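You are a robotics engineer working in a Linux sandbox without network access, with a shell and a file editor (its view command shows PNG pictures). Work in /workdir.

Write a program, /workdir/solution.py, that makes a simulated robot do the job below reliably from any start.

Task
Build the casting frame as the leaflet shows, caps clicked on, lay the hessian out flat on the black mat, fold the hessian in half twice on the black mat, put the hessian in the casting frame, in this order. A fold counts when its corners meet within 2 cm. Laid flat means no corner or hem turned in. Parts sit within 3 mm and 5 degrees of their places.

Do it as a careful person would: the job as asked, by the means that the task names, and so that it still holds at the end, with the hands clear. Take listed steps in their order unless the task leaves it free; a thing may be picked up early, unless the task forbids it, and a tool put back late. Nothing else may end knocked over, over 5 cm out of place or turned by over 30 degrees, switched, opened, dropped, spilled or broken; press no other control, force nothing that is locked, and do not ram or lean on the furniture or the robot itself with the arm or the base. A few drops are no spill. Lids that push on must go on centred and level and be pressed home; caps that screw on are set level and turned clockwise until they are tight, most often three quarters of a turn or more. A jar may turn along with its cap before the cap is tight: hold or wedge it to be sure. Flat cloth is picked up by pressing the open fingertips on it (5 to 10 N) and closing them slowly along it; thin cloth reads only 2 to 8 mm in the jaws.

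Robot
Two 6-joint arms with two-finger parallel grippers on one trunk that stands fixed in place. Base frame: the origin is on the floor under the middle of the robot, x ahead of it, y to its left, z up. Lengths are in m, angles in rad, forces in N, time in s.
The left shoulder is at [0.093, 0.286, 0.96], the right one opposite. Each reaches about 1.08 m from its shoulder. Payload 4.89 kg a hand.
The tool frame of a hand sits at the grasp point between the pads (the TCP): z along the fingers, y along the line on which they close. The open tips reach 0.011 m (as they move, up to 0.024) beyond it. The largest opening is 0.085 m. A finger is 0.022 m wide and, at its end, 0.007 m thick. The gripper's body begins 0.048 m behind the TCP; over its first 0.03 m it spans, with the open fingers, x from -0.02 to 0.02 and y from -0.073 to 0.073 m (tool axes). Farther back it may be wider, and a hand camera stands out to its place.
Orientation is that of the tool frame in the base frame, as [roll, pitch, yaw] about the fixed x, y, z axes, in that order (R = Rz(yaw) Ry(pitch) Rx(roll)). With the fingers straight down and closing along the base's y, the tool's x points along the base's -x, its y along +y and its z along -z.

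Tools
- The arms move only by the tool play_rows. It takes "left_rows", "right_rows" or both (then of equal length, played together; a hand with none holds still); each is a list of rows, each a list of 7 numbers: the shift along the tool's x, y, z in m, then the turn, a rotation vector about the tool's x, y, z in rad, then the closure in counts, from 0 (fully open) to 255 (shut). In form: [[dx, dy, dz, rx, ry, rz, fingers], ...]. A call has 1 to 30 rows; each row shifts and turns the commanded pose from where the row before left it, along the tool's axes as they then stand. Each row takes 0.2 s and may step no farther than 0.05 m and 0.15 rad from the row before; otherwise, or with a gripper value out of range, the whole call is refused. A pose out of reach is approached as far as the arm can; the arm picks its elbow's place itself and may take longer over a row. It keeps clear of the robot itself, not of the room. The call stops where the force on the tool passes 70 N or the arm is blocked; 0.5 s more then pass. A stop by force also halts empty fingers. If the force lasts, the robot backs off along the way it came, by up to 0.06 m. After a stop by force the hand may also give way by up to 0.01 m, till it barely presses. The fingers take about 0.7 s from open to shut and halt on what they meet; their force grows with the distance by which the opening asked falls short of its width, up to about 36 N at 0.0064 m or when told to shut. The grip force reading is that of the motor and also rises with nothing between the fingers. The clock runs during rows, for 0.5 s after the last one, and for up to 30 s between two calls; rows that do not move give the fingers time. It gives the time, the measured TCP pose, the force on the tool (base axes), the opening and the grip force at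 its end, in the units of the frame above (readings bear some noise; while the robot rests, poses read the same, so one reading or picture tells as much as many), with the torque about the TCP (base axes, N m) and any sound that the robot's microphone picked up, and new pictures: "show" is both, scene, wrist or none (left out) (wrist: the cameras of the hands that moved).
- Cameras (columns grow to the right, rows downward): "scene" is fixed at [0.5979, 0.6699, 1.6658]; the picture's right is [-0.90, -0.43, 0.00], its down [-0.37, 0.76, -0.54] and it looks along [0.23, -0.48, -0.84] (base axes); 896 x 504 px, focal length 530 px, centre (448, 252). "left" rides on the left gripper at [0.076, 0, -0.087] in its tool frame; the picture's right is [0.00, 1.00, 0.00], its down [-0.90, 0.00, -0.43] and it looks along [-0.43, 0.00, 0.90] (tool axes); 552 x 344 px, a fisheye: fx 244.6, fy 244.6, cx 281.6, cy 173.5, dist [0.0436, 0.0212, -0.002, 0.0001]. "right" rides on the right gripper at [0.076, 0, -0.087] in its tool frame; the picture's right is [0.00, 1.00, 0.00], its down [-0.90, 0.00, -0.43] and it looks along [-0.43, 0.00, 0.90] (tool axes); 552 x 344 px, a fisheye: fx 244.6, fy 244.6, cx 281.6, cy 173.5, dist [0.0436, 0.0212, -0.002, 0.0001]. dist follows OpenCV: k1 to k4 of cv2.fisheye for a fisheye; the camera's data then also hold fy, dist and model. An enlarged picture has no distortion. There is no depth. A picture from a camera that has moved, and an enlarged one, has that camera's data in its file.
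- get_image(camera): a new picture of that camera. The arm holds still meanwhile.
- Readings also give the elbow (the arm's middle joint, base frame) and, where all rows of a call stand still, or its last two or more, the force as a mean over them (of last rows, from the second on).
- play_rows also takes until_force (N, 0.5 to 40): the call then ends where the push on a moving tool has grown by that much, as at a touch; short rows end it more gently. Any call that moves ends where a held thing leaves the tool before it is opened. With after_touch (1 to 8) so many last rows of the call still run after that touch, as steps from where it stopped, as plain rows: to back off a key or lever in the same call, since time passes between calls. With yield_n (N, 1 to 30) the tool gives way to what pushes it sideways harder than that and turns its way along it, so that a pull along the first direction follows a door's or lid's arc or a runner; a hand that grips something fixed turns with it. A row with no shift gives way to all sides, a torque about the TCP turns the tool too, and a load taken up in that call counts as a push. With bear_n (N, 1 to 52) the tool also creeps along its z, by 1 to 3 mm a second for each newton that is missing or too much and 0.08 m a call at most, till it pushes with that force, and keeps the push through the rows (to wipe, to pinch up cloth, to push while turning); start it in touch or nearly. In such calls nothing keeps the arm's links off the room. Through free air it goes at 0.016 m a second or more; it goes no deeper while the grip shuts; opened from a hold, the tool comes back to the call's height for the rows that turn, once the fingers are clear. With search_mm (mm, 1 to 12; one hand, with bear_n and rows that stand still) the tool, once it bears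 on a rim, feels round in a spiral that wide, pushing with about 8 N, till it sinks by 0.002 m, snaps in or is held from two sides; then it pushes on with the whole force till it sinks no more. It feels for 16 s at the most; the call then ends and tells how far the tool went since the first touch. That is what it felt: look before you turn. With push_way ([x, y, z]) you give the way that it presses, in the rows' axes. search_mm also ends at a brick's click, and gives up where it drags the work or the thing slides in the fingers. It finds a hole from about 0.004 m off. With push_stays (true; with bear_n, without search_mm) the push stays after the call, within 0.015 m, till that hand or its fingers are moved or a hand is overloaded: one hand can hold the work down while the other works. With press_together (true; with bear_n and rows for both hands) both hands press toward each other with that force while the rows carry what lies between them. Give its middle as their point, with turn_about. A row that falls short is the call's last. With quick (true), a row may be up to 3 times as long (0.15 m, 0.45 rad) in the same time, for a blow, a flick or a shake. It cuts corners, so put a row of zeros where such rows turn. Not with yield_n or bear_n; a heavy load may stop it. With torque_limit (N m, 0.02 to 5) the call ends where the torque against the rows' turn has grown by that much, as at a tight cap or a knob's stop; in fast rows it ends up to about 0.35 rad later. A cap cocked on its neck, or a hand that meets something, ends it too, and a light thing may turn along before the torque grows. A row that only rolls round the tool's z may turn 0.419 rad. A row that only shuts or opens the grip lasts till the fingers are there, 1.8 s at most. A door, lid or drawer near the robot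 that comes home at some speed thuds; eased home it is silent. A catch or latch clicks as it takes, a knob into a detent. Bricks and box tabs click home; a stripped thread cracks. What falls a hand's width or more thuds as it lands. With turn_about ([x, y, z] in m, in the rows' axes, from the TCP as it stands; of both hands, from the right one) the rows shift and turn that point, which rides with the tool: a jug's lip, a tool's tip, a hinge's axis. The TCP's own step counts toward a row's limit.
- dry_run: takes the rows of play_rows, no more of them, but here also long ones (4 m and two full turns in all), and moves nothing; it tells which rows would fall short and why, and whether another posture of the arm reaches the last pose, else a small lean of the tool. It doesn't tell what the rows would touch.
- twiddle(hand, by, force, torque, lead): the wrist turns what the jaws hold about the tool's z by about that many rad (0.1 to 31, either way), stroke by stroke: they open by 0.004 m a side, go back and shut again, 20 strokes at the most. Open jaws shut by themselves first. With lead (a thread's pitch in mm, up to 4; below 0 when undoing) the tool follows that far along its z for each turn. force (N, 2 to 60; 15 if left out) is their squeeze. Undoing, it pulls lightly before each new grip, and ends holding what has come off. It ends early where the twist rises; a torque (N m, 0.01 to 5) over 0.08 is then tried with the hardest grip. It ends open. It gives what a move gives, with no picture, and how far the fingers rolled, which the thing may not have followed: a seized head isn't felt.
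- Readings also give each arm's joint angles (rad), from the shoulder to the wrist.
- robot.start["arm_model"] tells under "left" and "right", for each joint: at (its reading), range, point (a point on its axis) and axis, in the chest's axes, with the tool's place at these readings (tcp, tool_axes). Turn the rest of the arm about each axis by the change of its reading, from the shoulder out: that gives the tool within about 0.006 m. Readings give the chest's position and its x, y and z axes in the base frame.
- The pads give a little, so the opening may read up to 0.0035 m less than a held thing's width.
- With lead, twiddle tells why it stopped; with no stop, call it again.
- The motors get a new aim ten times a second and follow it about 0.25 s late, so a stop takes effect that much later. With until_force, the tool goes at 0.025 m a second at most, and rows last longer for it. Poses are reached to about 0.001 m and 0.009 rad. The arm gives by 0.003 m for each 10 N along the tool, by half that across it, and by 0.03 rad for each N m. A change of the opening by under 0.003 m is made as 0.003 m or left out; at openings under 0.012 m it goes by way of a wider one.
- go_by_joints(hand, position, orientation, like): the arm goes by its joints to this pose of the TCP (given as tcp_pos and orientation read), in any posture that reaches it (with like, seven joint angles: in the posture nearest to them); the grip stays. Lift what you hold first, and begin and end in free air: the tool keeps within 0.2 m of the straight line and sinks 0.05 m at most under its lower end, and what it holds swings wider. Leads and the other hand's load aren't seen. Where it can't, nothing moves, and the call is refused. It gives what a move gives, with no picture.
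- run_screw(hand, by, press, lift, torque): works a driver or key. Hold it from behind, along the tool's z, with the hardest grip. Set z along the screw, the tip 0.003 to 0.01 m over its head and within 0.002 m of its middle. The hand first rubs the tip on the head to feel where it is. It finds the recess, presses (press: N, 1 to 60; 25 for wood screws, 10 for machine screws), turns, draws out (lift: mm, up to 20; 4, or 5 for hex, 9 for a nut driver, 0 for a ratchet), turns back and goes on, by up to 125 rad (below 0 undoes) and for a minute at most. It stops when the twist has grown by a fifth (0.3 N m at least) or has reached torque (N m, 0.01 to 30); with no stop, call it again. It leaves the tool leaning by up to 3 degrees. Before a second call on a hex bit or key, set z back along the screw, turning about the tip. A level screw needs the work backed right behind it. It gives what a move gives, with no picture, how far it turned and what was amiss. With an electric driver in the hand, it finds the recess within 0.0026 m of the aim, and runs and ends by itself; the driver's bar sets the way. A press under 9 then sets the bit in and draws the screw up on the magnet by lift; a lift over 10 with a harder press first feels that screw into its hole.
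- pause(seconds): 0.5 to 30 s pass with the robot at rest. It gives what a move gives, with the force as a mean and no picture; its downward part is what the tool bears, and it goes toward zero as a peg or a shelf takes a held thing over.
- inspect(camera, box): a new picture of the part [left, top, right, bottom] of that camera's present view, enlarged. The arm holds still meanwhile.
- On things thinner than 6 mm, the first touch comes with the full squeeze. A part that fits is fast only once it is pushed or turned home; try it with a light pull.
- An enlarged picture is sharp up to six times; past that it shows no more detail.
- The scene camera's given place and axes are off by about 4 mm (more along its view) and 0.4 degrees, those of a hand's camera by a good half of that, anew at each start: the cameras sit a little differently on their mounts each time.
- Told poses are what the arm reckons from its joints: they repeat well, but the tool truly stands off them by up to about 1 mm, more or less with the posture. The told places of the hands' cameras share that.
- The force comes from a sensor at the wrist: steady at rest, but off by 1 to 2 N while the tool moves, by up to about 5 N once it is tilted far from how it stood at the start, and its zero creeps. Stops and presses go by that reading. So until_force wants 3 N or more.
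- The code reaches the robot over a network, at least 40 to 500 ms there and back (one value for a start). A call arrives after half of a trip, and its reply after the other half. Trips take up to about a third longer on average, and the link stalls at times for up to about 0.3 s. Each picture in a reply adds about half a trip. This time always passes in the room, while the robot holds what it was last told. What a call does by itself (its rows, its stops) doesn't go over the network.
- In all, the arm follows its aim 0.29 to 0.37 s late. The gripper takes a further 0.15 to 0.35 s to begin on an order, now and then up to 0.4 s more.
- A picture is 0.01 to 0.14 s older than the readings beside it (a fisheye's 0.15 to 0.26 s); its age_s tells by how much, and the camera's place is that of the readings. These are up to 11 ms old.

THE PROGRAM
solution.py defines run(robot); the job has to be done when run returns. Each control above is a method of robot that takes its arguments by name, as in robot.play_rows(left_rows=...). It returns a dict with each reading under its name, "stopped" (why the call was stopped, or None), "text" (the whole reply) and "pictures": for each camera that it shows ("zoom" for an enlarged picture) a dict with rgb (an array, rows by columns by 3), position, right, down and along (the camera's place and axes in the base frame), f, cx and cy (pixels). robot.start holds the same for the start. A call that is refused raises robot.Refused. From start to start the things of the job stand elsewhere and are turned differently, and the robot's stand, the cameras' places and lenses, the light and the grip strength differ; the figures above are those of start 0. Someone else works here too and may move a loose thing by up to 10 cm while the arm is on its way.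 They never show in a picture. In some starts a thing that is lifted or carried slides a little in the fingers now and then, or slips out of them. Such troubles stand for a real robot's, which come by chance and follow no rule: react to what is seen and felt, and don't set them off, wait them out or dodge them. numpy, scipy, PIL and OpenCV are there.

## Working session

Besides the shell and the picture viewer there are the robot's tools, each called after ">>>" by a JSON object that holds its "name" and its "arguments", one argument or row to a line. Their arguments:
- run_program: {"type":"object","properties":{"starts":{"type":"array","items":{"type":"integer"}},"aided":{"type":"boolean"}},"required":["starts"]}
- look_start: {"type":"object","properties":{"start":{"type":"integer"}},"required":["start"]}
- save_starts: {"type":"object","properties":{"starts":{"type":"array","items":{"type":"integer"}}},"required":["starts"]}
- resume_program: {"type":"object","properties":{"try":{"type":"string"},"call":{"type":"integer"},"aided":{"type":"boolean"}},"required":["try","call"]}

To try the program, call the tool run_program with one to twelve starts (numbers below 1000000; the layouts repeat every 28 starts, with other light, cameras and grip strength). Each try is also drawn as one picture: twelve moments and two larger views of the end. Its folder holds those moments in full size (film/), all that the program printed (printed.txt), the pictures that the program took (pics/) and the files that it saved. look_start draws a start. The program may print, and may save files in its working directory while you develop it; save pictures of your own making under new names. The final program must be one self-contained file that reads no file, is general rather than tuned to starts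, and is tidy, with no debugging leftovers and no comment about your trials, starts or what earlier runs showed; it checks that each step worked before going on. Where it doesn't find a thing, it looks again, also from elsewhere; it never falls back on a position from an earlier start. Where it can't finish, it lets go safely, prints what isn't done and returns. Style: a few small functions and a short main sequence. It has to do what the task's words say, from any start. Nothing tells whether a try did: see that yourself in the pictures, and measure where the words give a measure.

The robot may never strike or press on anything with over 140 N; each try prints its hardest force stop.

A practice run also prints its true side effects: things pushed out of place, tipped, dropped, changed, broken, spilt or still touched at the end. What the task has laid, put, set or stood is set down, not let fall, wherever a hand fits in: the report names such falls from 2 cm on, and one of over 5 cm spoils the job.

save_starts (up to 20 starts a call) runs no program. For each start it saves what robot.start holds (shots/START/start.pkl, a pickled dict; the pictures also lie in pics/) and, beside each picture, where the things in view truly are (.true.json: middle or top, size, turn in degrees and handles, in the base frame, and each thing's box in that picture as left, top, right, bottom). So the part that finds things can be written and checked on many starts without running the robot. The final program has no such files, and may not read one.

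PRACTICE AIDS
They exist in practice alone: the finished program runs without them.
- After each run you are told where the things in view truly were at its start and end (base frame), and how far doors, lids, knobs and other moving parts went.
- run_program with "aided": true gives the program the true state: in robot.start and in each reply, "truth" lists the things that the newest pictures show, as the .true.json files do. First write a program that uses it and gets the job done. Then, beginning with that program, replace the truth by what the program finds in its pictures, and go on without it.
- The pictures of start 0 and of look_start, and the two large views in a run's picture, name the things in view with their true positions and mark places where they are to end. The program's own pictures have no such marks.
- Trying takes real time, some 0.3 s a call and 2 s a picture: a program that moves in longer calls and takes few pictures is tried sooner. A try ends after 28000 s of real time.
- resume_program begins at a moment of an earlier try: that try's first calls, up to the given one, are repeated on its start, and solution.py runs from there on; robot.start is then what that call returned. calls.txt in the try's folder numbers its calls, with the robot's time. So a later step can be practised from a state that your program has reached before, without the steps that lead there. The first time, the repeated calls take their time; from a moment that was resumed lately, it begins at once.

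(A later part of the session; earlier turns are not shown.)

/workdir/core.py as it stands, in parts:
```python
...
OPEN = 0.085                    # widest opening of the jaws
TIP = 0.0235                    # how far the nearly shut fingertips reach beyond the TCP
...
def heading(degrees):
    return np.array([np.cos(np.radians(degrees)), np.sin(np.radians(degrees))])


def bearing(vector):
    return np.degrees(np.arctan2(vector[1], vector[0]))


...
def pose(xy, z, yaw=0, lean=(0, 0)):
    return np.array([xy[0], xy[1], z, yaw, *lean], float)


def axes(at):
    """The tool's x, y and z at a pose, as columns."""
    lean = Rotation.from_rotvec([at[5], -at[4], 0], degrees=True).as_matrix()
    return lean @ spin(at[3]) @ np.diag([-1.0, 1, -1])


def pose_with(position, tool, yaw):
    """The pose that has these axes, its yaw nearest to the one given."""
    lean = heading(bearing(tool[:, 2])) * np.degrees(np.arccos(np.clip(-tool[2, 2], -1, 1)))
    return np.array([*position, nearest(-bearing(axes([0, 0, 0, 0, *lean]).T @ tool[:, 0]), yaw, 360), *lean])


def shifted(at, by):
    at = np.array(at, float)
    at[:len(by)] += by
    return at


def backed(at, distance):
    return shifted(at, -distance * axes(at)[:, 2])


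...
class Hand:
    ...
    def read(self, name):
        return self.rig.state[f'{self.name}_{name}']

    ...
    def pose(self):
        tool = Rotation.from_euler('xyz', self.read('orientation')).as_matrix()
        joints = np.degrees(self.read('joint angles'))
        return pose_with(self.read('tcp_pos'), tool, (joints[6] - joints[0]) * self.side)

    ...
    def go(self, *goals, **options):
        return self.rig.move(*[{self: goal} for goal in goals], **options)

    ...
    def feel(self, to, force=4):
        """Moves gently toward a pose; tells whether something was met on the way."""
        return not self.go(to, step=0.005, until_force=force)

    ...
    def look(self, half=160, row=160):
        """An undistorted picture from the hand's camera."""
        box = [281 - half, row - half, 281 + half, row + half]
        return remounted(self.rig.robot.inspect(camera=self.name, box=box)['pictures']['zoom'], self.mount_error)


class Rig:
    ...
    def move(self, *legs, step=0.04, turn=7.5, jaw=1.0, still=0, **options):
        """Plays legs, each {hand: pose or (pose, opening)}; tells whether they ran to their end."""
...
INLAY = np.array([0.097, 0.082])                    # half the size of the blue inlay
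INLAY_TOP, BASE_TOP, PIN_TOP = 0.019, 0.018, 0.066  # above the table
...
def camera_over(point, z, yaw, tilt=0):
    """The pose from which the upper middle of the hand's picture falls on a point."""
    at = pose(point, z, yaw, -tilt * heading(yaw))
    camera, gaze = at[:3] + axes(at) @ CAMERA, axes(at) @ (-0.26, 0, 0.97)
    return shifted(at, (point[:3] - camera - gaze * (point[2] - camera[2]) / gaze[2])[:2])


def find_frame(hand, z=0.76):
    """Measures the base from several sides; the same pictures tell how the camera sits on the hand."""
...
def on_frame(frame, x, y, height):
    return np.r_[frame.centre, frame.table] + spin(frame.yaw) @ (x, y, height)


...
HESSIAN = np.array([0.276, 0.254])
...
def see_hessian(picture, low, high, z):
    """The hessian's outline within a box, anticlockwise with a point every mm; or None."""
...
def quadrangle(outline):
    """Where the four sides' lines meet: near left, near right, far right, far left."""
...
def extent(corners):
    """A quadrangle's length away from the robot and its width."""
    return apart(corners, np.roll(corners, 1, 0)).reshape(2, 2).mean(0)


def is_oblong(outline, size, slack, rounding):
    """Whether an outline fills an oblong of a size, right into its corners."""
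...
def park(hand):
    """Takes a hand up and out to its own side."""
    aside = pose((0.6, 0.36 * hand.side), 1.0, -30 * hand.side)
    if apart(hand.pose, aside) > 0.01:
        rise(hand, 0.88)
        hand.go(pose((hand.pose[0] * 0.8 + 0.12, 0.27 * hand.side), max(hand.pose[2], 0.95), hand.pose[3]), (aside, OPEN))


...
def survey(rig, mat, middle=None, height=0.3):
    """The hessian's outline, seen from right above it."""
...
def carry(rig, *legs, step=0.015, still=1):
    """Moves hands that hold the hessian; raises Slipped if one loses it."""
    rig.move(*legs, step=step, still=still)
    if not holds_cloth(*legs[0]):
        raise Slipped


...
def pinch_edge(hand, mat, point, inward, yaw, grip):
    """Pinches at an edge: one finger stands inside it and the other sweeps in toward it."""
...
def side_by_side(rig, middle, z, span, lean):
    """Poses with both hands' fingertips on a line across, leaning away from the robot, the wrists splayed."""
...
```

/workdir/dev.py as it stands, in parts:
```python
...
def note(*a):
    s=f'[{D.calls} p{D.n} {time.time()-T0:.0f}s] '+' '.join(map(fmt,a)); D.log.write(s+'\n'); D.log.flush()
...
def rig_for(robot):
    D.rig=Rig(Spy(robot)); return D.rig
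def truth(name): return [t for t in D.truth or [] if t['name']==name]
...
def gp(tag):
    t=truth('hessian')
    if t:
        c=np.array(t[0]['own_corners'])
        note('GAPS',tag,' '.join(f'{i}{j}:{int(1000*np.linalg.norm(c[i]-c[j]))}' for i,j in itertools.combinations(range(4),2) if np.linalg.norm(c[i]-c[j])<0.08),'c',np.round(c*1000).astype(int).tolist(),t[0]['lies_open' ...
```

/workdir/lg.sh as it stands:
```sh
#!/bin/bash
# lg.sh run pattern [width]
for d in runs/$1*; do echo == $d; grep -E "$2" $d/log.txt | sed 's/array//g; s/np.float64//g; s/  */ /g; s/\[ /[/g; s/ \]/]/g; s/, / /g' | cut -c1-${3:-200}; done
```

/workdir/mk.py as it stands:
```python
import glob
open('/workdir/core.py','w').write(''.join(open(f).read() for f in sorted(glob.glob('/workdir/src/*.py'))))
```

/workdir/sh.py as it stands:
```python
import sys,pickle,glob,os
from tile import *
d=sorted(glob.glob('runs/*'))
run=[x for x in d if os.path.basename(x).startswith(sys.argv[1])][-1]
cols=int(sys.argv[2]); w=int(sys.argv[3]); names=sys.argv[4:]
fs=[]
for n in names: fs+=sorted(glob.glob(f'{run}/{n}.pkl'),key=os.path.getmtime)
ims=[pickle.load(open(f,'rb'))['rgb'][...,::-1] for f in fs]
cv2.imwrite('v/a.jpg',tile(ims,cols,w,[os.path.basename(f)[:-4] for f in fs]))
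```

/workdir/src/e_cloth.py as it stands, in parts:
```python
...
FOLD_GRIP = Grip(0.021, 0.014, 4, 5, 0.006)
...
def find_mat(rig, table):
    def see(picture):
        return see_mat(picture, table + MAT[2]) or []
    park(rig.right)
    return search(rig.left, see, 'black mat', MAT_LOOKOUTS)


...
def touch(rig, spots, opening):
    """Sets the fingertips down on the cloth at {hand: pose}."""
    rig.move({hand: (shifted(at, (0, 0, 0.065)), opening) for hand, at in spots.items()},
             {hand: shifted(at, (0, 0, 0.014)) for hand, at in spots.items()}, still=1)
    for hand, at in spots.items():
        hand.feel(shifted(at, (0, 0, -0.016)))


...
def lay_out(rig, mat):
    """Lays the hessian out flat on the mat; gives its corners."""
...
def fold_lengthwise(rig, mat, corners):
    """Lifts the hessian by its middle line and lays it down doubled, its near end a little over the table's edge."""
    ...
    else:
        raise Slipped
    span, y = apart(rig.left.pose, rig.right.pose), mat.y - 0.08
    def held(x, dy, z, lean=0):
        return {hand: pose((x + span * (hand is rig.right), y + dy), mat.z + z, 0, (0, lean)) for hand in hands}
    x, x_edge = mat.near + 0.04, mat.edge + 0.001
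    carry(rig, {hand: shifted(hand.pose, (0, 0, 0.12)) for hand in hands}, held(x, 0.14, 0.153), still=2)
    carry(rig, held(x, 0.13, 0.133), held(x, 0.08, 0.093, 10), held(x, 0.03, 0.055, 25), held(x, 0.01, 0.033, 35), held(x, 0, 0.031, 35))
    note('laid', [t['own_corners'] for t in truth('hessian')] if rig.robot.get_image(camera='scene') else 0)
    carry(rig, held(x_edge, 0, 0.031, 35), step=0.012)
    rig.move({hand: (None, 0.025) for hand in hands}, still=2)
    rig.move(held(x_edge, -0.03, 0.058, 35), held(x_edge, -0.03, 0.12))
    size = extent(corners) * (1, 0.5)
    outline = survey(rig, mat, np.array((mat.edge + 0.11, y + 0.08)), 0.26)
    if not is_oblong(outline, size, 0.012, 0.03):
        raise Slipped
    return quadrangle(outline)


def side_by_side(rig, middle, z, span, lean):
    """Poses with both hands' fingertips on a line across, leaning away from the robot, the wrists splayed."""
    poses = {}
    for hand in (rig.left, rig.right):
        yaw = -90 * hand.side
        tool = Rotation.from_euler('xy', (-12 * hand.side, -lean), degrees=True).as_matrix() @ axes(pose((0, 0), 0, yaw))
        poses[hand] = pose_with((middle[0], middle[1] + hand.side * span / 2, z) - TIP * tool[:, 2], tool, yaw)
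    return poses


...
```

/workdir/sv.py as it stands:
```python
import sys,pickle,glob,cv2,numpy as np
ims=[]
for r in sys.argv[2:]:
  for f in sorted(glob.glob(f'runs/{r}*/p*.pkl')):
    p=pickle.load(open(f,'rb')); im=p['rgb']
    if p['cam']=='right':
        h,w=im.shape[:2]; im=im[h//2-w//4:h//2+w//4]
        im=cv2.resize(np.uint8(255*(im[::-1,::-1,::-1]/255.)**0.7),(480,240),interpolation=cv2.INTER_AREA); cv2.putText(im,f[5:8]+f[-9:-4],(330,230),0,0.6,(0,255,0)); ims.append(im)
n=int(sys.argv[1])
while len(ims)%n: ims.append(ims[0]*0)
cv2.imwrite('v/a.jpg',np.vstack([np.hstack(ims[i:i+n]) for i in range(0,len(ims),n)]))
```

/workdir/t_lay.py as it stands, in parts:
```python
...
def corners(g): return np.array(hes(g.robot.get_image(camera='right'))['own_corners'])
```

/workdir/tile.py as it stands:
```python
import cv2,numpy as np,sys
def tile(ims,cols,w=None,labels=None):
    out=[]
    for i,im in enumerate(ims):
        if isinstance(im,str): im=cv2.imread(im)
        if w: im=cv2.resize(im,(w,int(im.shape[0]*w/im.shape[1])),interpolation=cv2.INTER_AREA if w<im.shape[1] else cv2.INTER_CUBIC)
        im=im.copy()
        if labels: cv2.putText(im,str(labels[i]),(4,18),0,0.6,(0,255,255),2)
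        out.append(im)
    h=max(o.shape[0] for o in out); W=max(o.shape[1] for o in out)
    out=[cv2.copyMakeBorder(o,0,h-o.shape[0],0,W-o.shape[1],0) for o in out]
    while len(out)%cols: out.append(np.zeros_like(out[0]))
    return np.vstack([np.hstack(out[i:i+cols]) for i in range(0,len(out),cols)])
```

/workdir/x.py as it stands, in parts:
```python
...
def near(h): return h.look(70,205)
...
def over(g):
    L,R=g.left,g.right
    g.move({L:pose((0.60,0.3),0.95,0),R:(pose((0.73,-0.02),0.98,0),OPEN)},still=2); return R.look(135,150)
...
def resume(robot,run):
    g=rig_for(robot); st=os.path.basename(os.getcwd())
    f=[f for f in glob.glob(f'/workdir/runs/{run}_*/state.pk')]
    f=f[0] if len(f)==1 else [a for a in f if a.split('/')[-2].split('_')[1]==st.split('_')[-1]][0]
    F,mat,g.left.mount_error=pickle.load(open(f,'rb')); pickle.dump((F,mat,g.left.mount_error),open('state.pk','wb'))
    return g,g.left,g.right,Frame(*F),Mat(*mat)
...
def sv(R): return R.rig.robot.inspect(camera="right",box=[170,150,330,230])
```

```bash
cd /workdir; cat > solution.py <<'EOF'
import sys; sys.path.insert(0,'/workdir')
from x import *
def G(g,t): g.robot.get_image(camera='scene'); gp(t)
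def run(robot):
    g,L,R,F,mat=resume(robot,'059')
    c=quadrangle(survey(g,mat,np.array((0.78,-0.04)),0.19)); gp('start')
    R.go((pose((0.60,-0.25),0.9,90,(0,40)),OPEN),pose((0.59,-0.17),0.80,90,(0,50)),still=2)
    fold,inward=c[:2].mean(0),bearing(c[0]-c[1])-90; way=heading(inward)
    L.go(pose(fold, mat.z + 0.14, inward - 90))
    pinch_edge(L,mat,fold,inward,inward-90,FOLD_GRIP); G(g,'pinched')
    L.go(pose((mat.edge-0.018,fold[1]),L.pose[2],-90),step=0.012,still=1); G(g,'dragged'); sv(R)
    L.go((shifted(L.pose,(-0.006,0,0)),0.02),still=2); L.go(shifted(L.pose,(-0.004,0,0.05)),step=0.015); sv(R); G(g,'released')
    def tip(x,z,lean): return backed(pose((x,fold[1]),z,-90,(lean,0)),TIP)
    a=tip(mat.edge+0.003,mat.z+0.006,68)
    L.go((tip(mat.edge-0.06,mat.z+0.1,40),0.06),backed(a,0.06),still=1); L.go(a,step=0.015,still=1); sv(R)
    L.go((tip(mat.edge-0.006,mat.z+0.002,68),0.002),(None,0),jaw=0.006,still=2); sv(R); note('faces',L); G(g,'faces')
    park(R)
    L.go(tip(mat.edge+0.0,mat.z+0.035,55),tip(mat.edge+0.035,mat.z+0.095,25),tip(mat.edge+0.07,mat.z+0.15,0),tip(mat.edge+0.1,mat.z+0.21,0),step=0.015,still=2); G(g,'hang'); note('hang',L)
    def held(x,h): return {L: pose(on_frame(F, x, 0, 0), F.table + INLAY_TOP + TIP + h, F.yaw - 90)}
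    carry(g, held(0.085, 0.195), step=0.02, still=3)
    carry(g, *[held(x, h) for x, h in ((0.085, 0.122), (0.06, 0.11), (0.026, 0.094), (-0.012, 0.071),(-0.042, 0.047), (-0.058, 0.024), (-0.064, 0.012))], step=0.012)
    L.feel(held(-0.064, -0.005)[L]); note('touch',L); G(g,'touch')
    L.go((shifted(L.pose, (-0.006, 0, 0.002)), 0.018), still=2)
    L.go(shifted(L.pose, (-0.006, 0, 0.04)), shifted(L.pose, (-0.006, 0, 0.1)), step=0.015)
    L.go((camera_over(np.r_[F.centre, mat.z], mat.z + 0.2, 0), OPEN), still=2); L.look(130,130); gp('end')
EOF
```

```text
(no output)
```

>>> {"name": "resume_program", "arguments": {
  "try": "059_start47",
  "call": 92,
  "aided": true
}}

```text
start 47: the program ran to its end; ended at 271 s after 35 calls; force stops 0; side effects: none; picture: runs/064_start47/film.png
truly, at the start (base frame, m): long fence middle [0.94, 0.294, 0.758], turned -90.0 degrees; short fence middle [0.98, 0.031, 0.758], turned -89.0 degrees; long fence middle [1.012, 0.315, 0.758], turned -87.0 degrees; short fence middle [1.023, 0.041, 0.758], turned -91.0 degrees; pin cap middle [0.8, 0.502, 0.749], turned 1.0 degrees; pin cap middle [0.718, 0.467, 0.749], turned 28.0 degrees; pin cap middle [0.817, 0.454, 0.749], turned -4.0 degrees; pin cap middle [0.769, 0.462, 0.749], turned 18.0 degrees; hessian middle [0.782, -0.016, 0.759], its own corners [[0.764, 0.093, 0.743], [0.796, -0.004, 0.743], [0.867, -0.114, 0.743], [0.679, -0.031, 0.743]], 35% lying open; black mat top [0.785, -0.015, 0.742], turned -90.0 degrees; casting frame top [0.77, 0.305, 0.761], turned -90.0 degrees; red peg middle [0.79, -0.26, 0.748], turned -95.0 degrees
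truly, at the end (base frame, m): long fence middle [0.94, 0.294, 0.758], turned -90.0 degrees; short fence middle [0.98, 0.031, 0.758], turned -89.0 degrees; long fence middle [1.012, 0.315, 0.758], turned -87.0 degrees; short fence middle [1.023, 0.041, 0.758], turned -91.0 degrees; pin cap middle [0.8, 0.502, 0.749], turned 1.0 degrees; pin cap middle [0.718, 0.467, 0.749], turned 28.0 degrees; pin cap middle [0.817, 0.454, 0.749], turned -4.0 degrees; pin cap middle [0.769, 0.462, 0.749], turned 18.0 degrees; hessian middle [0.739, 0.305, 0.766], its own corners [[0.802, 0.367, 0.762], [0.796, 0.368, 0.762], [0.808, 0.358, 0.775], [0.807, 0.358, 0.77]], 26% lying open; black mat top [0.785, -0.015, 0.742], turned -90.0 degrees; casting frame top [0.77, 0.305, 0.761], turned -90.0 degrees; red peg middle [0.79, -0.26, 0.748], turned -95.0 degrees; yellow peg middle [0.85, -0.26, 0.748], turned -86.0 degrees; grey t-shirt middle [0.894, -0.53, 0.742], its own corners (two of the hem, then the upper outer ends) [[0.634, -0.712, 0.742], [0.634, -0.348, 0.743], [1.021, -0.255, 0.743], [1.021, -0.805, 0.743]], the middle of its top edge [1.118, -0.53, 0.742], 100% lying open; casting frame leaflet middle [1.17, 0.139, 0.873], turned -92.0 degrees
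```

```bash
cd /workdir; ./lg.sh 064 'pinch|faces|hang|touch|open|GAPS|\*' 200; python3 sv.py 2 064
```

```text
== runs/064_start47
[2 p1 2s] GAPS start 01:3 02:16 03:16 12:15 13:14 23:5 c [[839 26 744] [842 24 743] [848 21 757] [852 21 753]] 0.2500 0.7700
[9 p1 30s] pinch L[0.7391 -0.0318 0.7718][-88.5 3.7 0.3] F[0.0 -0.4 0.7] T[0.06 0.04 0.02] w=0.0024
[10 p2 30s] GAPS pinched 01:3 02:14 03:12 12:17 13:15 23:5 c [[851 25 745] [848 25 743] [859 21 756] [861 21 751]] 0.2400 0.7730
[12 p3 41s] GAPS dragged 01:2 02:13 03:8 12:14 13:9 23:5 c [[698 20 744] [696 20 743] [695 19 757] [698 18 752]] 0.2500 0.7770
[17 p6 50s] GAPS released 01:1 02:14 03:9 12:15 13:10 23:5 c [[696 20 744] [695 20 743] [694 18 758] [696 18 753]] 0.2500 0.7580
[22 p8 64s] faces L[0.5623 -0.033 0.7537][-90.2 68.4 -0.1] F[-3.4 1.6 2.6] T[-0.08 0.11 -0.3] w=0.004
[23 p9 65s] GAPS faces 01:2 02:14 03:10 12:15 13:11 23:5 c [[695 21 744] [693 21 743] [691 16 757] [694 16 753]] 0.2500 0.7600
[27 p10 95s] GAPS hang 01:10 02:26 03:23 12:36 13:33 23:6 c [[678 20 842] [668 23 845] [704 19 847] [701 16 842]] 0.0800 0.9820
[27 p10 95s] hang L[0.6908 -0.0327 0.9751][-89.9 -0.1 -0.3] F[-0.2 -0.9 -0.3] T[0.14 -0.07 -0.01] w=0.0036
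[30 p10 130s] touch L[0.7062 0.3061 0.7905][-90.4 -0.1 0.1] F[0.2 -0.2 1.9] T[0.05 0.0 0.01] w=0.0036
[31 p11 131s] GAPS touch 01:7 02:17 03:13 12:21 13:18 23:6 c [[807 367 762] [800 369 762] [813 359 776] [813 358 770]] 0.2200 0.7980
[35 p12 143s] GAPS end 01:6 02:16 03:13 12:20 13:16 23:5 c [[802 367 762] [796 368 762] [808 358 775] [807 358 770]] 0.2600 0.7930
```

View /workdir/v/a.jpg

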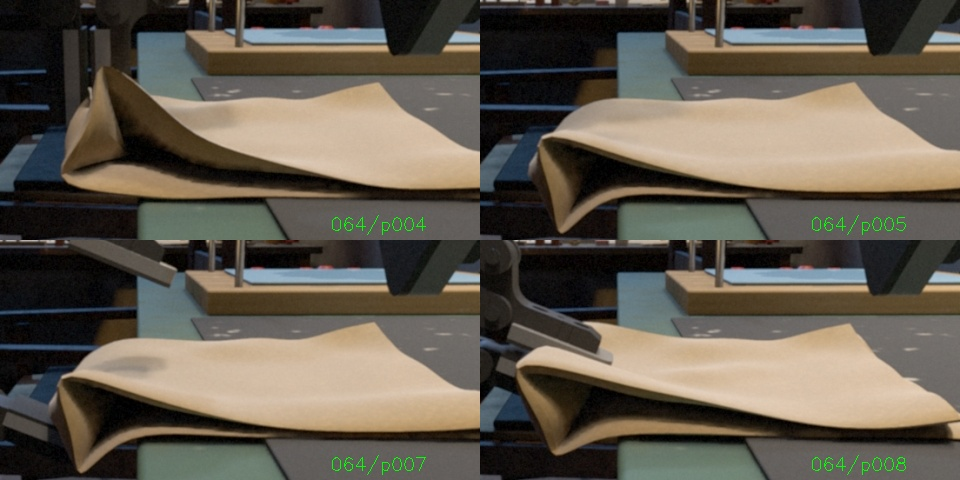

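```bash
cd /workdir; cat >> x.py <<'EOF'
def G(g,t): g.robot.get_image(camera='scene'); gp(t)
def flip(g,mat,corners,path,back,rel,span_cut=0.036,hands=None,length=0.276,dy=0.005,shift=0):
    rig=g; near, far = corners[:2].mean(0), corners[2:].mean(0); hands=hands or (rig.left, rig.right)
    span, start = (extent(corners)[1] - span_cut)*(len(hands)-1), np.array((mat.edge - 0.008, near[1]+shift))
    def S(*a):
        if len(hands)==2: return side_by_side(rig,*a)
        return {hands[0]:backed(pose(a[0],a[1],-90*hands[0].side,(a[3],0)),TIP)}
    around = S(start + (0.013, 0), mat.z - 0.003, span, 68)
    rig.move({hand: (at, 0.05) for hand, at in S(start - (0.06, 0), mat.z + 0.13, span + 0.1, 40).items()},
             {hand: backed(at, 0.055) for hand, at in around.items()}, still=1)
    rig.move(around, step=0.015, still=1)
    rig.move({hand: (at, 0.002) for hand, at in S(start, mat.z + 0.001, span, 68).items()}, dict.fromkeys(hands, (None, 0)), jaw=0.006, still=2)
    note('faces', *hands); G(g,'gripped')
    end = far - (start[0] - far[0] + length + back, -dy-shift)
    carry(rig, *[S(start + part * (end - start), mat.z + z, span, lean) for part, z, lean in path], step=0.012); G(g,'over')
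    rig.move({hand: (shifted(hand.pose, (0.008, 0)), 0.016) for hand in hands}, still=2)
    rig.move({hand: shifted(hand.pose, rel) for hand in hands}, step=0.006, still=1); G(g,'released')
    rig.move(S(far, mat.z + 0.1, span + 0.06, 0))
    o=survey(rig, mat, far - (0.065, 0), 0.19); gp('fold2'); return quadrangle(o)
EOF
cat > solution.py <<'EOF'
import sys; sys.path.insert(0,'/workdir')
from x import *
def run(robot):
    g,L,R,F,mat=resume(robot,'059')
    c=quadrangle(survey(g,mat,np.array((0.70,-0.015)),0.26)); gp('start')
    flip(g,mat,c,((0.07, 0.031, 62), (0.25, 0.066, 45), (0.5, 0.09, 15), (0.75, 0.085, -12), (0.92, 0.068, -20), (1, 0.055, -22)),0.045,(0.03,0,0))
EOF
```

```text
(no output)
```

>>> {"name": "resume_program", "arguments": {
  "try": "059_start47",
  "call": 78,
  "aided": true
}}

```text
start 47: the program ran to its end; ended at 207 s after 17 calls; force stops 0; side effects: none; picture: runs/065_start47/film.png
truly, at the start (base frame, m): long fence middle [0.94, 0.294, 0.758], turned -90.0 degrees; short fence middle [0.98, 0.031, 0.758], turned -89.0 degrees; long fence middle [1.012, 0.315, 0.758], turned -87.0 degrees; short fence middle [1.023, 0.041, 0.758], turned -91.0 degrees; pin cap middle [0.8, 0.502, 0.749], turned 1.0 degrees; pin cap middle [0.718, 0.467, 0.749], turned 28.0 degrees; pin cap middle [0.817, 0.454, 0.749], turned -4.0 degrees; pin cap middle [0.769, 0.462, 0.749], turned 18.0 degrees; hessian middle [0.782, -0.016, 0.759], its own corners [[0.764, 0.093, 0.743], [0.796, -0.004, 0.743], [0.867, -0.114, 0.743], [0.679, -0.031, 0.743]], 35% lying open; black mat top [0.785, -0.015, 0.742], turned -90.0 degrees; casting frame top [0.77, 0.305, 0.761], turned -90.0 degrees; red peg middle [0.79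, -0.26, 0.748], turned -95.0 degrees
truly, at the end (base frame, m): long fence middle [0.94, 0.294, 0.758], turned -90.0 degrees; short fence middle [0.98, 0.031, 0.758], turned -89.0 degrees; long fence middle [1.012, 0.315, 0.758], turned -87.0 degrees; short fence middle [1.023, 0.041, 0.758], turned -91.0 degrees; pin cap middle [0.8, 0.502, 0.749], turned 1.0 degrees; pin cap middle [0.718, 0.467, 0.749], turned 28.0 degrees; pin cap middle [0.817, 0.454, 0.749], turned -4.0 degrees; pin cap middle [0.769, 0.462, 0.749], turned 18.0 degrees; hessian middle [0.776, -0.031, 0.747], its own corners [[0.839, 0.026, 0.744], [0.842, 0.024, 0.743], [0.837, 0.031, 0.758], [0.839, 0.029, 0.753]], 26% lying open; black mat top [0.785, -0.015, 0.742], turned -90.0 degrees; casting frame top [0.77, 0.305, 0.761], turned -90.0 degrees; red peg middle [0.79, -0.26, 0.748], turned -95.0 degrees; yellow peg middle [0.85, -0.26, 0.748], turned -86.0 degrees; blue tin middle [1.03, -0.17, 0.757], turned -90.0 degrees; grey t-shirt middle [0.894, -0.53, 0.742], its own corners (two of the hem, then the upper outer ends) [[0.634, -0.712, 0.742], [0.634, -0.348, 0.743], [1.021, -0.255, 0.743], [1.021, -0.805, 0.743]], the middle of its top edge [1.118, -0.53, 0.742], 100% lying open; casting frame leaflet middle [1.17, 0.139, 0.873], turned -92.0 degrees
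```

```bash
cd /workdir; ./lg.sh 065 'faces|GAPS|\*' 200; cat > solution.py <<'EOF'
import sys; sys.path.insert(0,'/workdir')
from x import *
def run(robot):
    g,L,R,F,mat=resume(robot,'059')
    c=quadrangle(survey(g,mat,np.array((0.70,-0.015)),0.26)); gp('start')
    flip(g,mat,c,((0.07, 0.031, 62), (0.25, 0.066, 45), (0.5, 0.086, 20), (0.75, 0.071, -5), (0.92, 0.046, -15), (1, 0.025, -18)),0.031,(0.03,0,-0.008),hands=(L,))
EOF
```

```text
== runs/065_start47
[2 p1 230s] GAPS start 01:3 23:3 c [[844 25 744] [847 23 743] [574 30 730] [571 30 732]] 0.5300 0.7520
[5 p1 244s] faces L[0.561 0.022 0.7533][-98.3 67.5 -15.7] F[-3.2 -0.2 5.1] T[0.11 -0.09 0.06] w=0.0028 R[0.5612 -0.0815 0.7535][98. 66.6 15.3] F[0.0 1.7 3.2] T[-0.1 -0.16 -0.32] w=0.0028
[6 p2 245s] GAPS gripped 01:3 23:5 c [[839 26 744] [842 24 743] [568 31 750] [564 30 753]] 0.5200 0.7530
[8 p3 269s] GAPS over 01:3 23:1 c [[839 26 744] [842 24 743] [793 28 811] [794 28 812]] 0.2500 0.8160
[11 p4 276s] GAPS released 01:3 02:15 03:9 12:17 13:11 23:5 c [[839 26 744] [842 24 743] [837 31 758] [839 29 753]] 0.2600 0.7730
[17 p5 284s] GAPS fold2 01:3 02:15 03:9 12:17 13:11 23:5 c [[839 26 744] [842 24 743] [837 31 758] [839 29 753]] 0.2600 0.7730
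```

>>> {"name": "resume_program", "arguments": {
  "try": "059_start47",
  "call": 78,
  "aided": true
}}

```text
start 47: the program ran to its end; ended at 202 s after 15 calls; force stops 0; side effects: none; picture: runs/066_start47/film.png
truly, at the start (base frame, m): long fence middle [0.94, 0.294, 0.758], turned -90.0 degrees; short fence middle [0.98, 0.031, 0.758], turned -89.0 degrees; long fence middle [1.012, 0.315, 0.758], turned -87.0 degrees; short fence middle [1.023, 0.041, 0.758], turned -91.0 degrees; pin cap middle [0.8, 0.502, 0.749], turned 1.0 degrees; pin cap middle [0.718, 0.467, 0.749], turned 28.0 degrees; pin cap middle [0.817, 0.454, 0.749], turned -4.0 degrees; pin cap middle [0.769, 0.462, 0.749], turned 18.0 degrees; hessian middle [0.782, -0.016, 0.759], its own corners [[0.764, 0.093, 0.743], [0.796, -0.004, 0.743], [0.867, -0.114, 0.743], [0.679, -0.031, 0.743]], 35% lying open; black mat top [0.785, -0.015, 0.742], turned -90.0 degrees; casting frame top [0.77, 0.305, 0.761], turned -90.0 degrees; red peg middle [0.79, -0.26, 0.748], turned -95.0 degrees
truly, at the end (base frame, m): long fence middle [0.94, 0.294, 0.758], turned -90.0 degrees; short fence middle [0.98, 0.031, 0.758], turned -89.0 degrees; long fence middle [1.012, 0.315, 0.758], turned -87.0 degrees; short fence middle [1.023, 0.041, 0.758], turned -91.0 degrees; pin cap middle [0.8, 0.502, 0.749], turned 1.0 degrees; pin cap middle [0.718, 0.467, 0.749], turned 28.0 degrees; pin cap middle [0.817, 0.454, 0.749], turned -4.0 degrees; pin cap middle [0.769, 0.462, 0.749], turned 18.0 degrees; hessian middle [0.775, -0.034, 0.748], its own corners [[0.84, 0.025, 0.744], [0.843, 0.023, 0.743], [0.832, 0.022, 0.76], [0.835, 0.023, 0.759]], 25% lying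 open; black mat top [0.785, -0.015, 0.742], turned -90.0 degrees; casting frame top [0.77, 0.305, 0.761], turned -90.0 degrees; red peg middle [0.79, -0.26, 0.748], turned -95.0 degrees; yellow peg middle [0.85, -0.26, 0.748], turned -86.0 degrees; blue tin middle [1.03, -0.17, 0.757], turned -90.0 degrees; grey t-shirt middle [0.894, -0.53, 0.742], its own corners (two of the hem, then the upper outer ends) [[0.634, -0.712, 0.742], [0.634, -0.348, 0.743], [1.021, -0.255, 0.743], [1.021, -0.805, 0.743]], the middle of its top edge [1.118, -0.53, 0.742], 100% lying open; casting frame leaflet middle [1.17, 0.139, 0.873], turned -92.0 degrees
```

```bash
cd /workdir; ./lg.sh 066 'faces|GAPS|\*' 200
```

```text
== runs/066_start47
[2 p1 2s] GAPS start 01:3 23:3 c [[844 25 744] [847 23 743] [574 30 730] [571 30 732]] 0.5300 0.7520
[5 p1 13s] faces L[0.561 -0.0309 0.7537][-90. 68.6 -0.3] F[-2.1 0.2 5.7] T[0.03 -0.04 -0.1] w=0.0028
[6 p2 14s] GAPS gripped 01:3 23:2 c [[840 25 744] [843 23 743] [565 28 738] [563 27 739]] 0.5200 0.7540
[8 p3 34s] GAPS over 01:3 02:59 03:51 12:62 13:54 23:12 c [[840 25 744] [843 23 743] [791 20 778] [803 24 780]] 0.2500 0.7880
[11 p4 41s] GAPS released 01:3 02:18 03:15 12:20 13:17 23:3 c [[840 25 744] [843 23 743] [832 22 760] [835 23 759]] 0.2500 0.7750
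[15 p5 45s] GAPS fold2 01:3 02:18 03:15 12:20 13:17 23:3 c [[840 25 744] [843 23 743] [832 22 760] [835 23 759]] 0.2500 0.7750
```

```bash
cd /workdir; python3 - <<'EOF'
import pickle,cv2,numpy as np
ims=[]
for f in ['059_start47/p014','059_start43/p014','059_start47/p013','059_start47/p011']:
    p=pickle.load(open(f'runs/{f}.pkl','rb')); im=np.uint8(255*(p['rgb'][...,::-1]/255.)**0.75); ims.append(cv2.resize(im,(480,480)))
    print([(t['corners']) for t in p['truth'] if t['name']=='hessian'])
cv2.imwrite('v/a.jpg',np.vstack([np.hstack(ims[:2]),np.hstack(ims[2:])]))
EOF
```

```text
[[[0.847, 0.023, 0.743], [0.571, 0.03, 0.732], [0.568, -0.096, 0.729], [0.838, -0.103, 0.743]]]
[[[0.574, 0.029, 0.738], [0.568, -0.095, 0.731], [0.841, -0.103, 0.743], [0.848, 0.025, 0.744]]]
[[[0.847, 0.023, 0.743], [0.571, 0.03, 0.732], [0.568, -0.096, 0.728], [0.838, -0.103, 0.743]]]
[[[0.905, 0.095, 0.743], [0.628, 0.083, 0.743], [0.645, -0.172, 0.744], [0.919, -0.158, 0.743]]]
```

View /workdir/v/a.jpg

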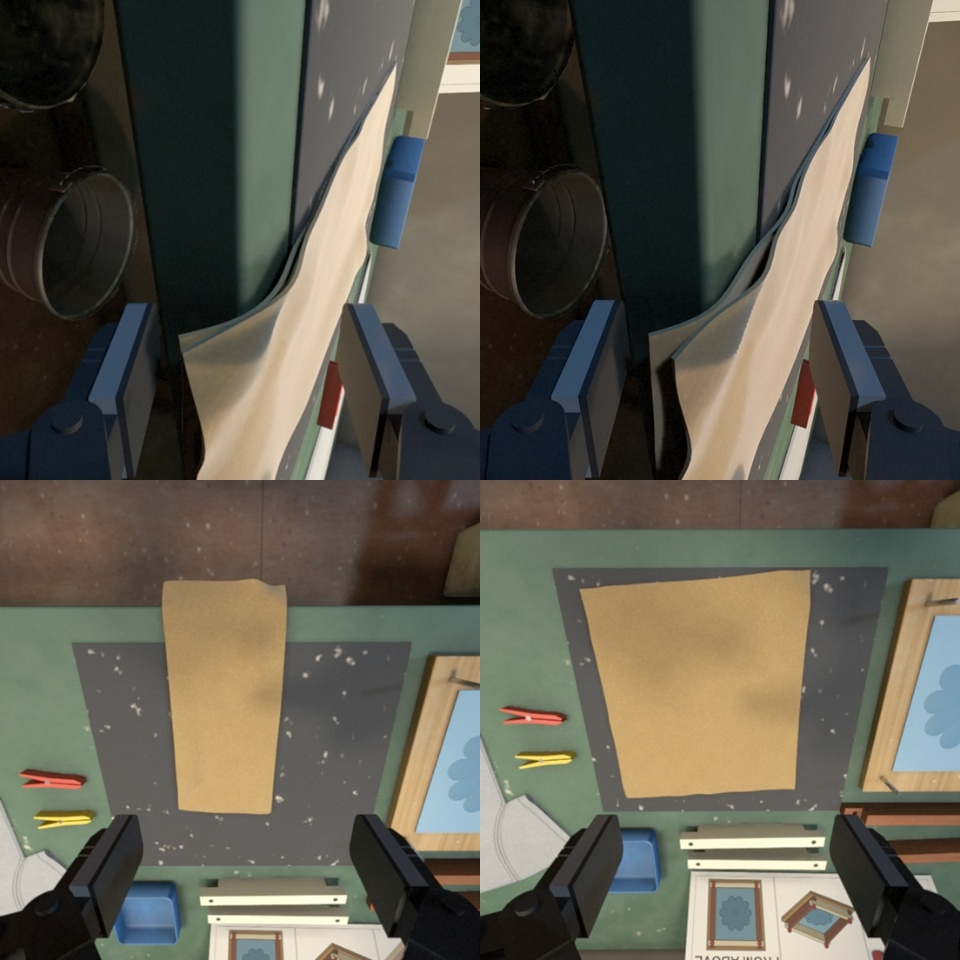

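```bash
cd /workdir; cat > solution.py <<'EOF'
import sys; sys.path.insert(0,'/workdir')
from x import *
def run(robot):
    g,L,R,F,mat=resume(robot,'059')
    c=quadrangle(survey(g,mat,np.array((0.78,-0.04)),0.19)); gp('start')
    fold,inward=c[:2].mean(0),bearing(c[0]-c[1])-90; way=heading(inward)
    L.go(pose(fold, mat.z + 0.14, inward - 90))
    pinch_edge(L,mat,fold,inward,inward-90,FOLD_GRIP); G(g,'pinched')
    L.go(pose((mat.edge-0.018,fold[1]),L.pose[2],-90),step=0.012,still=1)
    L.go((shifted(L.pose,(-0.006,0,0)),0.02),still=2); L.go(shifted(L.pose,(-0.004,0,0.05)),step=0.015); G(g,'released')
    def tip(x,z,lean): return backed(pose((x,fold[1]),z,-90,(lean,0)),TIP)
    a=tip(mat.edge+0.005,mat.z-0.002,68)
    L.go((tip(mat.edge-0.06,mat.z+0.1,40),0.06),backed(a,0.06),still=1); L.go(a,step=0.015,still=1); L.look(110,170)
    L.go((tip(mat.edge-0.006,mat.z+0.002,68),0.002),(None,0),jaw=0.006,still=2); note('faces',L); G(g,'faces')
    L.go(tip(mat.edge+0.0,mat.z+0.035,55),tip(mat.edge+0.035,mat.z+0.095,25),tip(mat.edge+0.07,mat.z+0.15,0),tip(mat.edge+0.08,mat.z+0.21,0),step=0.015,still=2); G(g,'hang'); note('hang',L)
    def held(x,h): return {L: pose(on_frame(F, -x, 0, 0), F.table + INLAY_TOP + TIP + h, F.yaw - 90)}
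    carry(g, held(0.07, 0.195), step=0.02, still=3)
    carry(g, *[held(x, h) for x, h in ((0.07, 0.122), (0.05, 0.11), (0.022, 0.094), (-0.012, 0.071),(-0.042, 0.047), (-0.058, 0.024), (-0.064, 0.012))], step=0.012)
    L.feel(held(-0.064, -0.005)[L]); note('touch',L); G(g,'touch')
    L.go((shifted(L.pose, (0.004, 0, 0.002)), 0.018), still=2)
    L.go(shifted(L.pose, (0.003, 0, 0.04)), shifted(L.pose, (0.003, 0, 0.1)), step=0.015)
    L.go((camera_over(np.r_[F.centre, mat.z], mat.z + 0.2, 0), OPEN), still=2); L.look(130,130); gp('end')
EOF
```

```text
(no output)
```

>>> {"name": "resume_program", "arguments": {
  "try": "059_start47",
  "call": 92,
  "aided": true
}}

```text
start 47: the program ran to its end; ended at 260 s after 28 calls; force stops 0; side effects: none; picture: runs/067_start47/film.png
truly, at the start (base frame, m): long fence middle [0.94, 0.294, 0.758], turned -90.0 degrees; short fence middle [0.98, 0.031, 0.758], turned -89.0 degrees; long fence middle [1.012, 0.315, 0.758], turned -87.0 degrees; short fence middle [1.023, 0.041, 0.758], turned -91.0 degrees; pin cap middle [0.8, 0.502, 0.749], turned 1.0 degrees; pin cap middle [0.718, 0.467, 0.749], turned 28.0 degrees; pin cap middle [0.817, 0.454, 0.749], turned -4.0 degrees; pin cap middle [0.769, 0.462, 0.749], turned 18.0 degrees; hessian middle [0.782, -0.016, 0.759], its own corners [[0.764, 0.093, 0.743], [0.796, -0.004, 0.743], [0.867, -0.114, 0.743], [0.679, -0.031, 0.743]], 35% lying open; black mat top [0.785, -0.015, 0.742], turned -90.0 degrees; casting frame top [0.77, 0.305, 0.761], turned -90.0 degrees; red peg middle [0.79, -0.26, 0.748], turned -95.0 degrees
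truly, at the end (base frame, m): long fence middle [0.94, 0.294, 0.758], turned -90.0 degrees; short fence middle [0.98, 0.031, 0.758], turned -89.0 degrees; long fence middle [1.012, 0.315, 0.758], turned -87.0 degrees; short fence middle [1.023, 0.041, 0.758], turned -91.0 degrees; pin cap middle [0.8, 0.502, 0.749], turned 1.0 degrees; pin cap middle [0.718, 0.467, 0.749], turned 28.0 degrees; pin cap middle [0.817, 0.454, 0.749], turned -4.0 degrees; pin cap middle [0.769, 0.462, 0.749], turned 18.0 degrees; hessian middle [0.809, 0.302, 0.766], its own corners [[0.743, 0.361, 0.768], [0.74, 0.359, 0.768], [0.751, 0.361, 0.762], [0.744, 0.359, 0.766]], 25% lying open; black mat top [0.785, -0.015, 0.742], turned -90.0 degrees; casting frame top [0.77, 0.305, 0.761], turned -90.0 degrees; red peg middle [0.79, -0.26, 0.748], turned -95.0 degrees; yellow peg middle [0.85, -0.26, 0.748], turned -86.0 degrees; grey t-shirt middle [0.894, -0.53, 0.742], its own corners (two of the hem, then the upper outer ends) [[0.634, -0.712, 0.742], [0.634, -0.348, 0.743], [1.021, -0.255, 0.743], [1.021, -0.805, 0.743]], the middle of its top edge [1.118, -0.53, 0.742], 100% lying open; casting frame leaflet middle [1.17, 0.139, 0.873], turned -92.0 degrees
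```

```bash
cd /workdir; ./lg.sh 067 'pinch|faces|hang|touch|open|GAPS|\*' 200; python3 sh.py 067 2 450 p004 p008
```

```text
== runs/067_start47
[2 p1 2s] GAPS start 01:3 02:16 03:16 12:15 13:14 23:5 c [[839 26 744] [842 24 743] [848 21 757] [852 21 753]] 0.2500 0.7700
[8 p1 33s] pinch L[0.7391 -0.0326 0.7724][-88.4 4. 0.2] F[-0.9 -0.6 0.5] T[0.1 -0.08 -0.02] w=0.002
[9 p2 34s] GAPS pinched 01:3 02:14 03:12 12:17 13:16 23:5 c [[851 25 745] [848 25 743] [858 21 757] [861 21 752]] 0.2400 0.7740
[13 p3 54s] GAPS released 01:2 02:12 03:8 12:14 13:10 23:4 c [[697 20 745] [695 20 743] [695 18 757] [697 18 753]] 0.2600 0.7600
[17 p4 65s] faces L[0.5628 -0.0329 0.754][-90.2 67.9 -0.1] F[-3.5 0.7 2.5] T[0.01 0.13 -0.21] w=0.0036
[18 p5 67s] GAPS faces 01:2 02:12 03:8 12:14 13:10 23:5 c [[695 20 745] [694 21 743] [692 18 757] [695 18 753]] 0.2600 0.7650
[20 p6 89s] GAPS hang 01:3 02:28 03:22 12:31 13:25 23:6 c [[656 14 843] [653 15 843] [684 20 846] [678 18 845]] 0.0700 0.9840
[20 p6 89s] hang L[0.6689 -0.0337 0.9766][-89.7 0.3 0.] F[-0.4 -0.3 0.7] T[0.05 -0.09 -0.02] w=0.0036
[23 p6 128s] touch L[0.8347 0.3051 0.7997][-90.1 0.3 -0.2] F[0.4 0.0 0.7] T[0.02 0.03 -0.01] w=0.004
[24 p7 129s] GAPS touch 01:5 02:9 03:3 12:13 13:6 23:7 c [[739 362 768] [734 360 768] [746 362 762] [740 360 766]] 0.2100 0.8080
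[28 p8 140s] GAPS end 01:3 02:10 03:3 12:12 13:4 23:8 c [[743 361 768] [740 359 768] [751 361 762] [744 359 766]] 0.2500 0.7890
```

View /workdir/v/a.jpg

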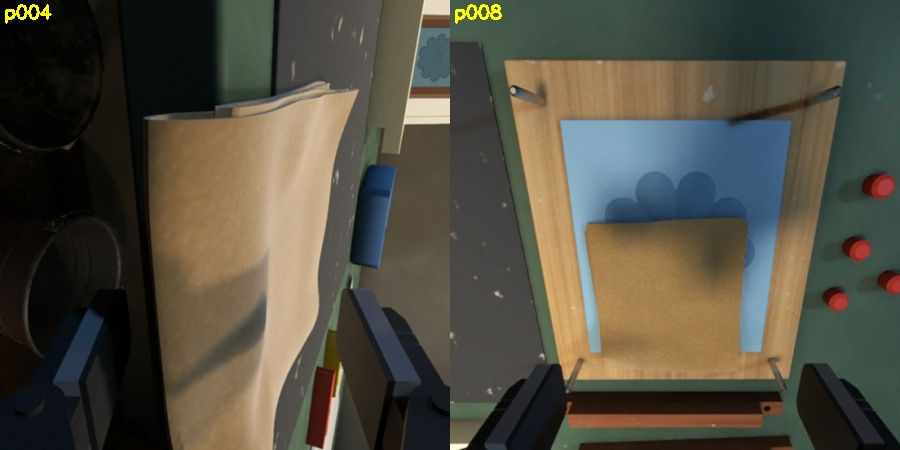

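```bash
cd /workdir; python3 - <<'EOF'
s=open('src/e_cloth.py').read()
a=s.index("def side_by_side")
s=s[:a]+'''def in_a_row(hands, middle, z, span, lean):
    """Poses with the fingertips of one or both hands on a line across, leaning away from the robot; two wrists are splayed."""
    poses = {}
    for hand in hands:
        yaw, out = -90 * hand.side, hand.side * (len(hands) - 1)
        tool = Rotation.from_euler('xy', (-12 * out, -lean), degrees=True).as_matrix() @ axes(pose((0, 0), 0, yaw))
        poses[hand] = pose_with((middle[0], middle[1] + out * span / 2, z) - TIP * tool[:, 2], tool, yaw)
    return poses


def take_by_faces(rig, mat, hands, y, span=0):
    """Closes the jaws on cloth that overhangs the table's edge, one finger under and one over it; gives where."""
    place = np.array((mat.edge - 0.008, y))
    around = in_a_row(hands, place + (0.013, 0), mat.z - 0.003, span, 68)
    rig.move({hand: (at, 0.06) for hand, at in in_a_row(hands, place - (0.06, 0), mat.z + 0.13, span + 0.1, 40).items()},
             {hand: backed(at, 0.055) for hand, at in around.items()}, still=1)
    rig.move(around, step=0.015, still=1)
    rig.move({hand: (at, 0.002) for hand, at in in_a_row(hands, place, mat.z + 0.001, span, 68).items()},
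             dict.fromkeys(hands, (None, 0)), jaw=0.006, still=2)
    note('faces', *hands)
    return place


def fold_across(rig, mat, corners, length):
    """Takes the strip's overhanging end and lays it over onto the far end; gives the packet's corners."""
    far, span, hands = corners[2:].mean(0), extent(corners)[1] - 0.036, (rig.left, rig.right)
    start = take_by_faces(rig, mat, hands, corners[:2, 1].mean(), span)
    end = far - (start[0] - far[0] + length + 0.024, -0.004)
    carry(rig, *[in_a_row(hands, start + part * (end - start), mat.z + z, span, lean) for part, z, lean in
                 ((0.07, 0.031, 62), (0.25, 0.066, 45), (0.5, 0.086, 20), (0.75, 0.071, -5), (0.92, 0.046, -15), (1, 0.025, -18))],
          step=0.012)
    rig.move({hand: (shifted(hand.pose, (0.008, 0)), 0.016) for hand in hands}, still=2)
    rig.move({hand: shifted(hand.pose, (0.03, 0, -0.008)) for hand in hands}, step=0.006, still=1)
    rig.move(in_a_row(hands, far, mat.z + 0.1, span + 0.06, 0))
    for _ in range(3):
        outline = survey(rig, mat, far - (0.065, 0), 0.19)
        packet = quadrangle(outline)
        excess = packet[3, 0] - far[0]
        note('excess', excess); gp('fold2')
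        if not is_oblong(outline, extent(corners) * (0.5, 1) + (0, 0.003), 0.012, 0.015):
            break
        if excess < 0.011:
            return packet
        touch(rig, {rig.left: pose(packet[2:].mean(0) - (0.045, 0), mat.z + 0.02)}, 0.07)
        rig.left.go(shifted(rig.left.pose, (0.005 - excess, 0)), step=0.003, still=1, bear_n=4)
    raise Slipped


def put_in_frame(rig, mat, corners, frame):
    """Slides the packet's last fold over the table's edge, takes it there and lays it in the frame, turned over."""
    hand, fold, inward = rig.left, corners[:2].mean(0), bearing(corners[0] - corners[1]) - 90
    hand.go(pose(fold, mat.z + 0.14, inward - 90))
    if not pinch_edge(hand, mat, fold, inward, inward - 90, FOLD_GRIP):
        raise Slipped
    carry(rig, {hand: pose((mat.edge - 0.018, fold[1]), hand.pose[2], -90)}, step=0.012)
    hand.go((shifted(hand.pose, (-0.006, 0)), 0.02), still=2)
    hand.go(shifted(hand.pose, (-0.004, 0, 0.05)), step=0.015)
    start = take_by_faces(rig, mat, [hand], fold[1])
    carry(rig, *[in_a_row([hand], start + (x, 0), mat.z + z, 0, lean)
                 for x, z, lean in ((0.008, 0.035, 55), (0.043, 0.095, 25), (0.078, 0.15, 0), (0.09, 0.21, 0))])
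    def held(x, height):
        return {hand: pose(on_frame(frame, x, 0, 0), frame.table + INLAY_TOP + TIP + height, frame.yaw - 90)}
    carry(rig, held(-0.07, 0.195), step=0.02, still=4)
    carry(rig, *[held(x, height) for x, height in ((-0.07, 0.12), (-0.052, 0.104), (-0.025, 0.09), (0.002, 0.068),
                                                   (0.021, 0.042), (0.032, 0.018))], step=0.012)
    hand.go((shifted(hand.pose, (0.004, 0)), 0.018), still=2)
    hand.go(shifted(hand.pose, (0.003, 0, 0.04)), shifted(hand.pose, (0.003, 0, 0.1)), step=0.015)
    hand.go((camera_over(np.r_[frame.centre, mat.z], mat.z + 0.2, 0), OPEN), still=2)
    outline = see_hessian(hand.look(130, 130), frame.centre - INLAY, frame.centre + INLAY, frame.table + INLAY_TOP + 0.005)
    if outline is None or not is_oblong(outline, extent(corners), 0.012, 0.015):
        raise Slipped
'''
s=s.replace("""    note('laid', [t['own_corners'] for t in truth('hessian')] if rig.robot.get_image(camera='scene') else 0)
""","")
open('src/e_cloth.py','w').write(s)
EOF
echo "core.gp=gp" >> dev.py
cat > drv_cloth.py <<'EOF'
import sys; sys.path.insert(0,'/workdir')
from x import *
def run(robot):
    g=rig_for(robot); L,R=g.left,g.right
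    park(R); F=find_frame(L); mat=find_mat(g,F.table)
    pickle.dump((tuple(F),tuple(mat),L.mount_error),open('state.pk','wb'))
    try:
        c=lay_out(g,mat); gp('flat'); n=HESSIAN[np.abs(HESSIAN-extent(c)[0]).argmin()]
        c=fold_lengthwise(g,mat,c); gp('fold1')
        c=fold_across(g,mat,c,n)
        put_in_frame(g,mat,c,F); gp('frame')
    except (Slipped,Stuck) as e:
        import traceback; note('FAIL',repr(e),traceback.format_exc()[-300:]); gp('fail')
EOF
cp drv_cloth.py solution.py; python3 mk.py; python3 -c "import x"
```

```text
(no output)
```

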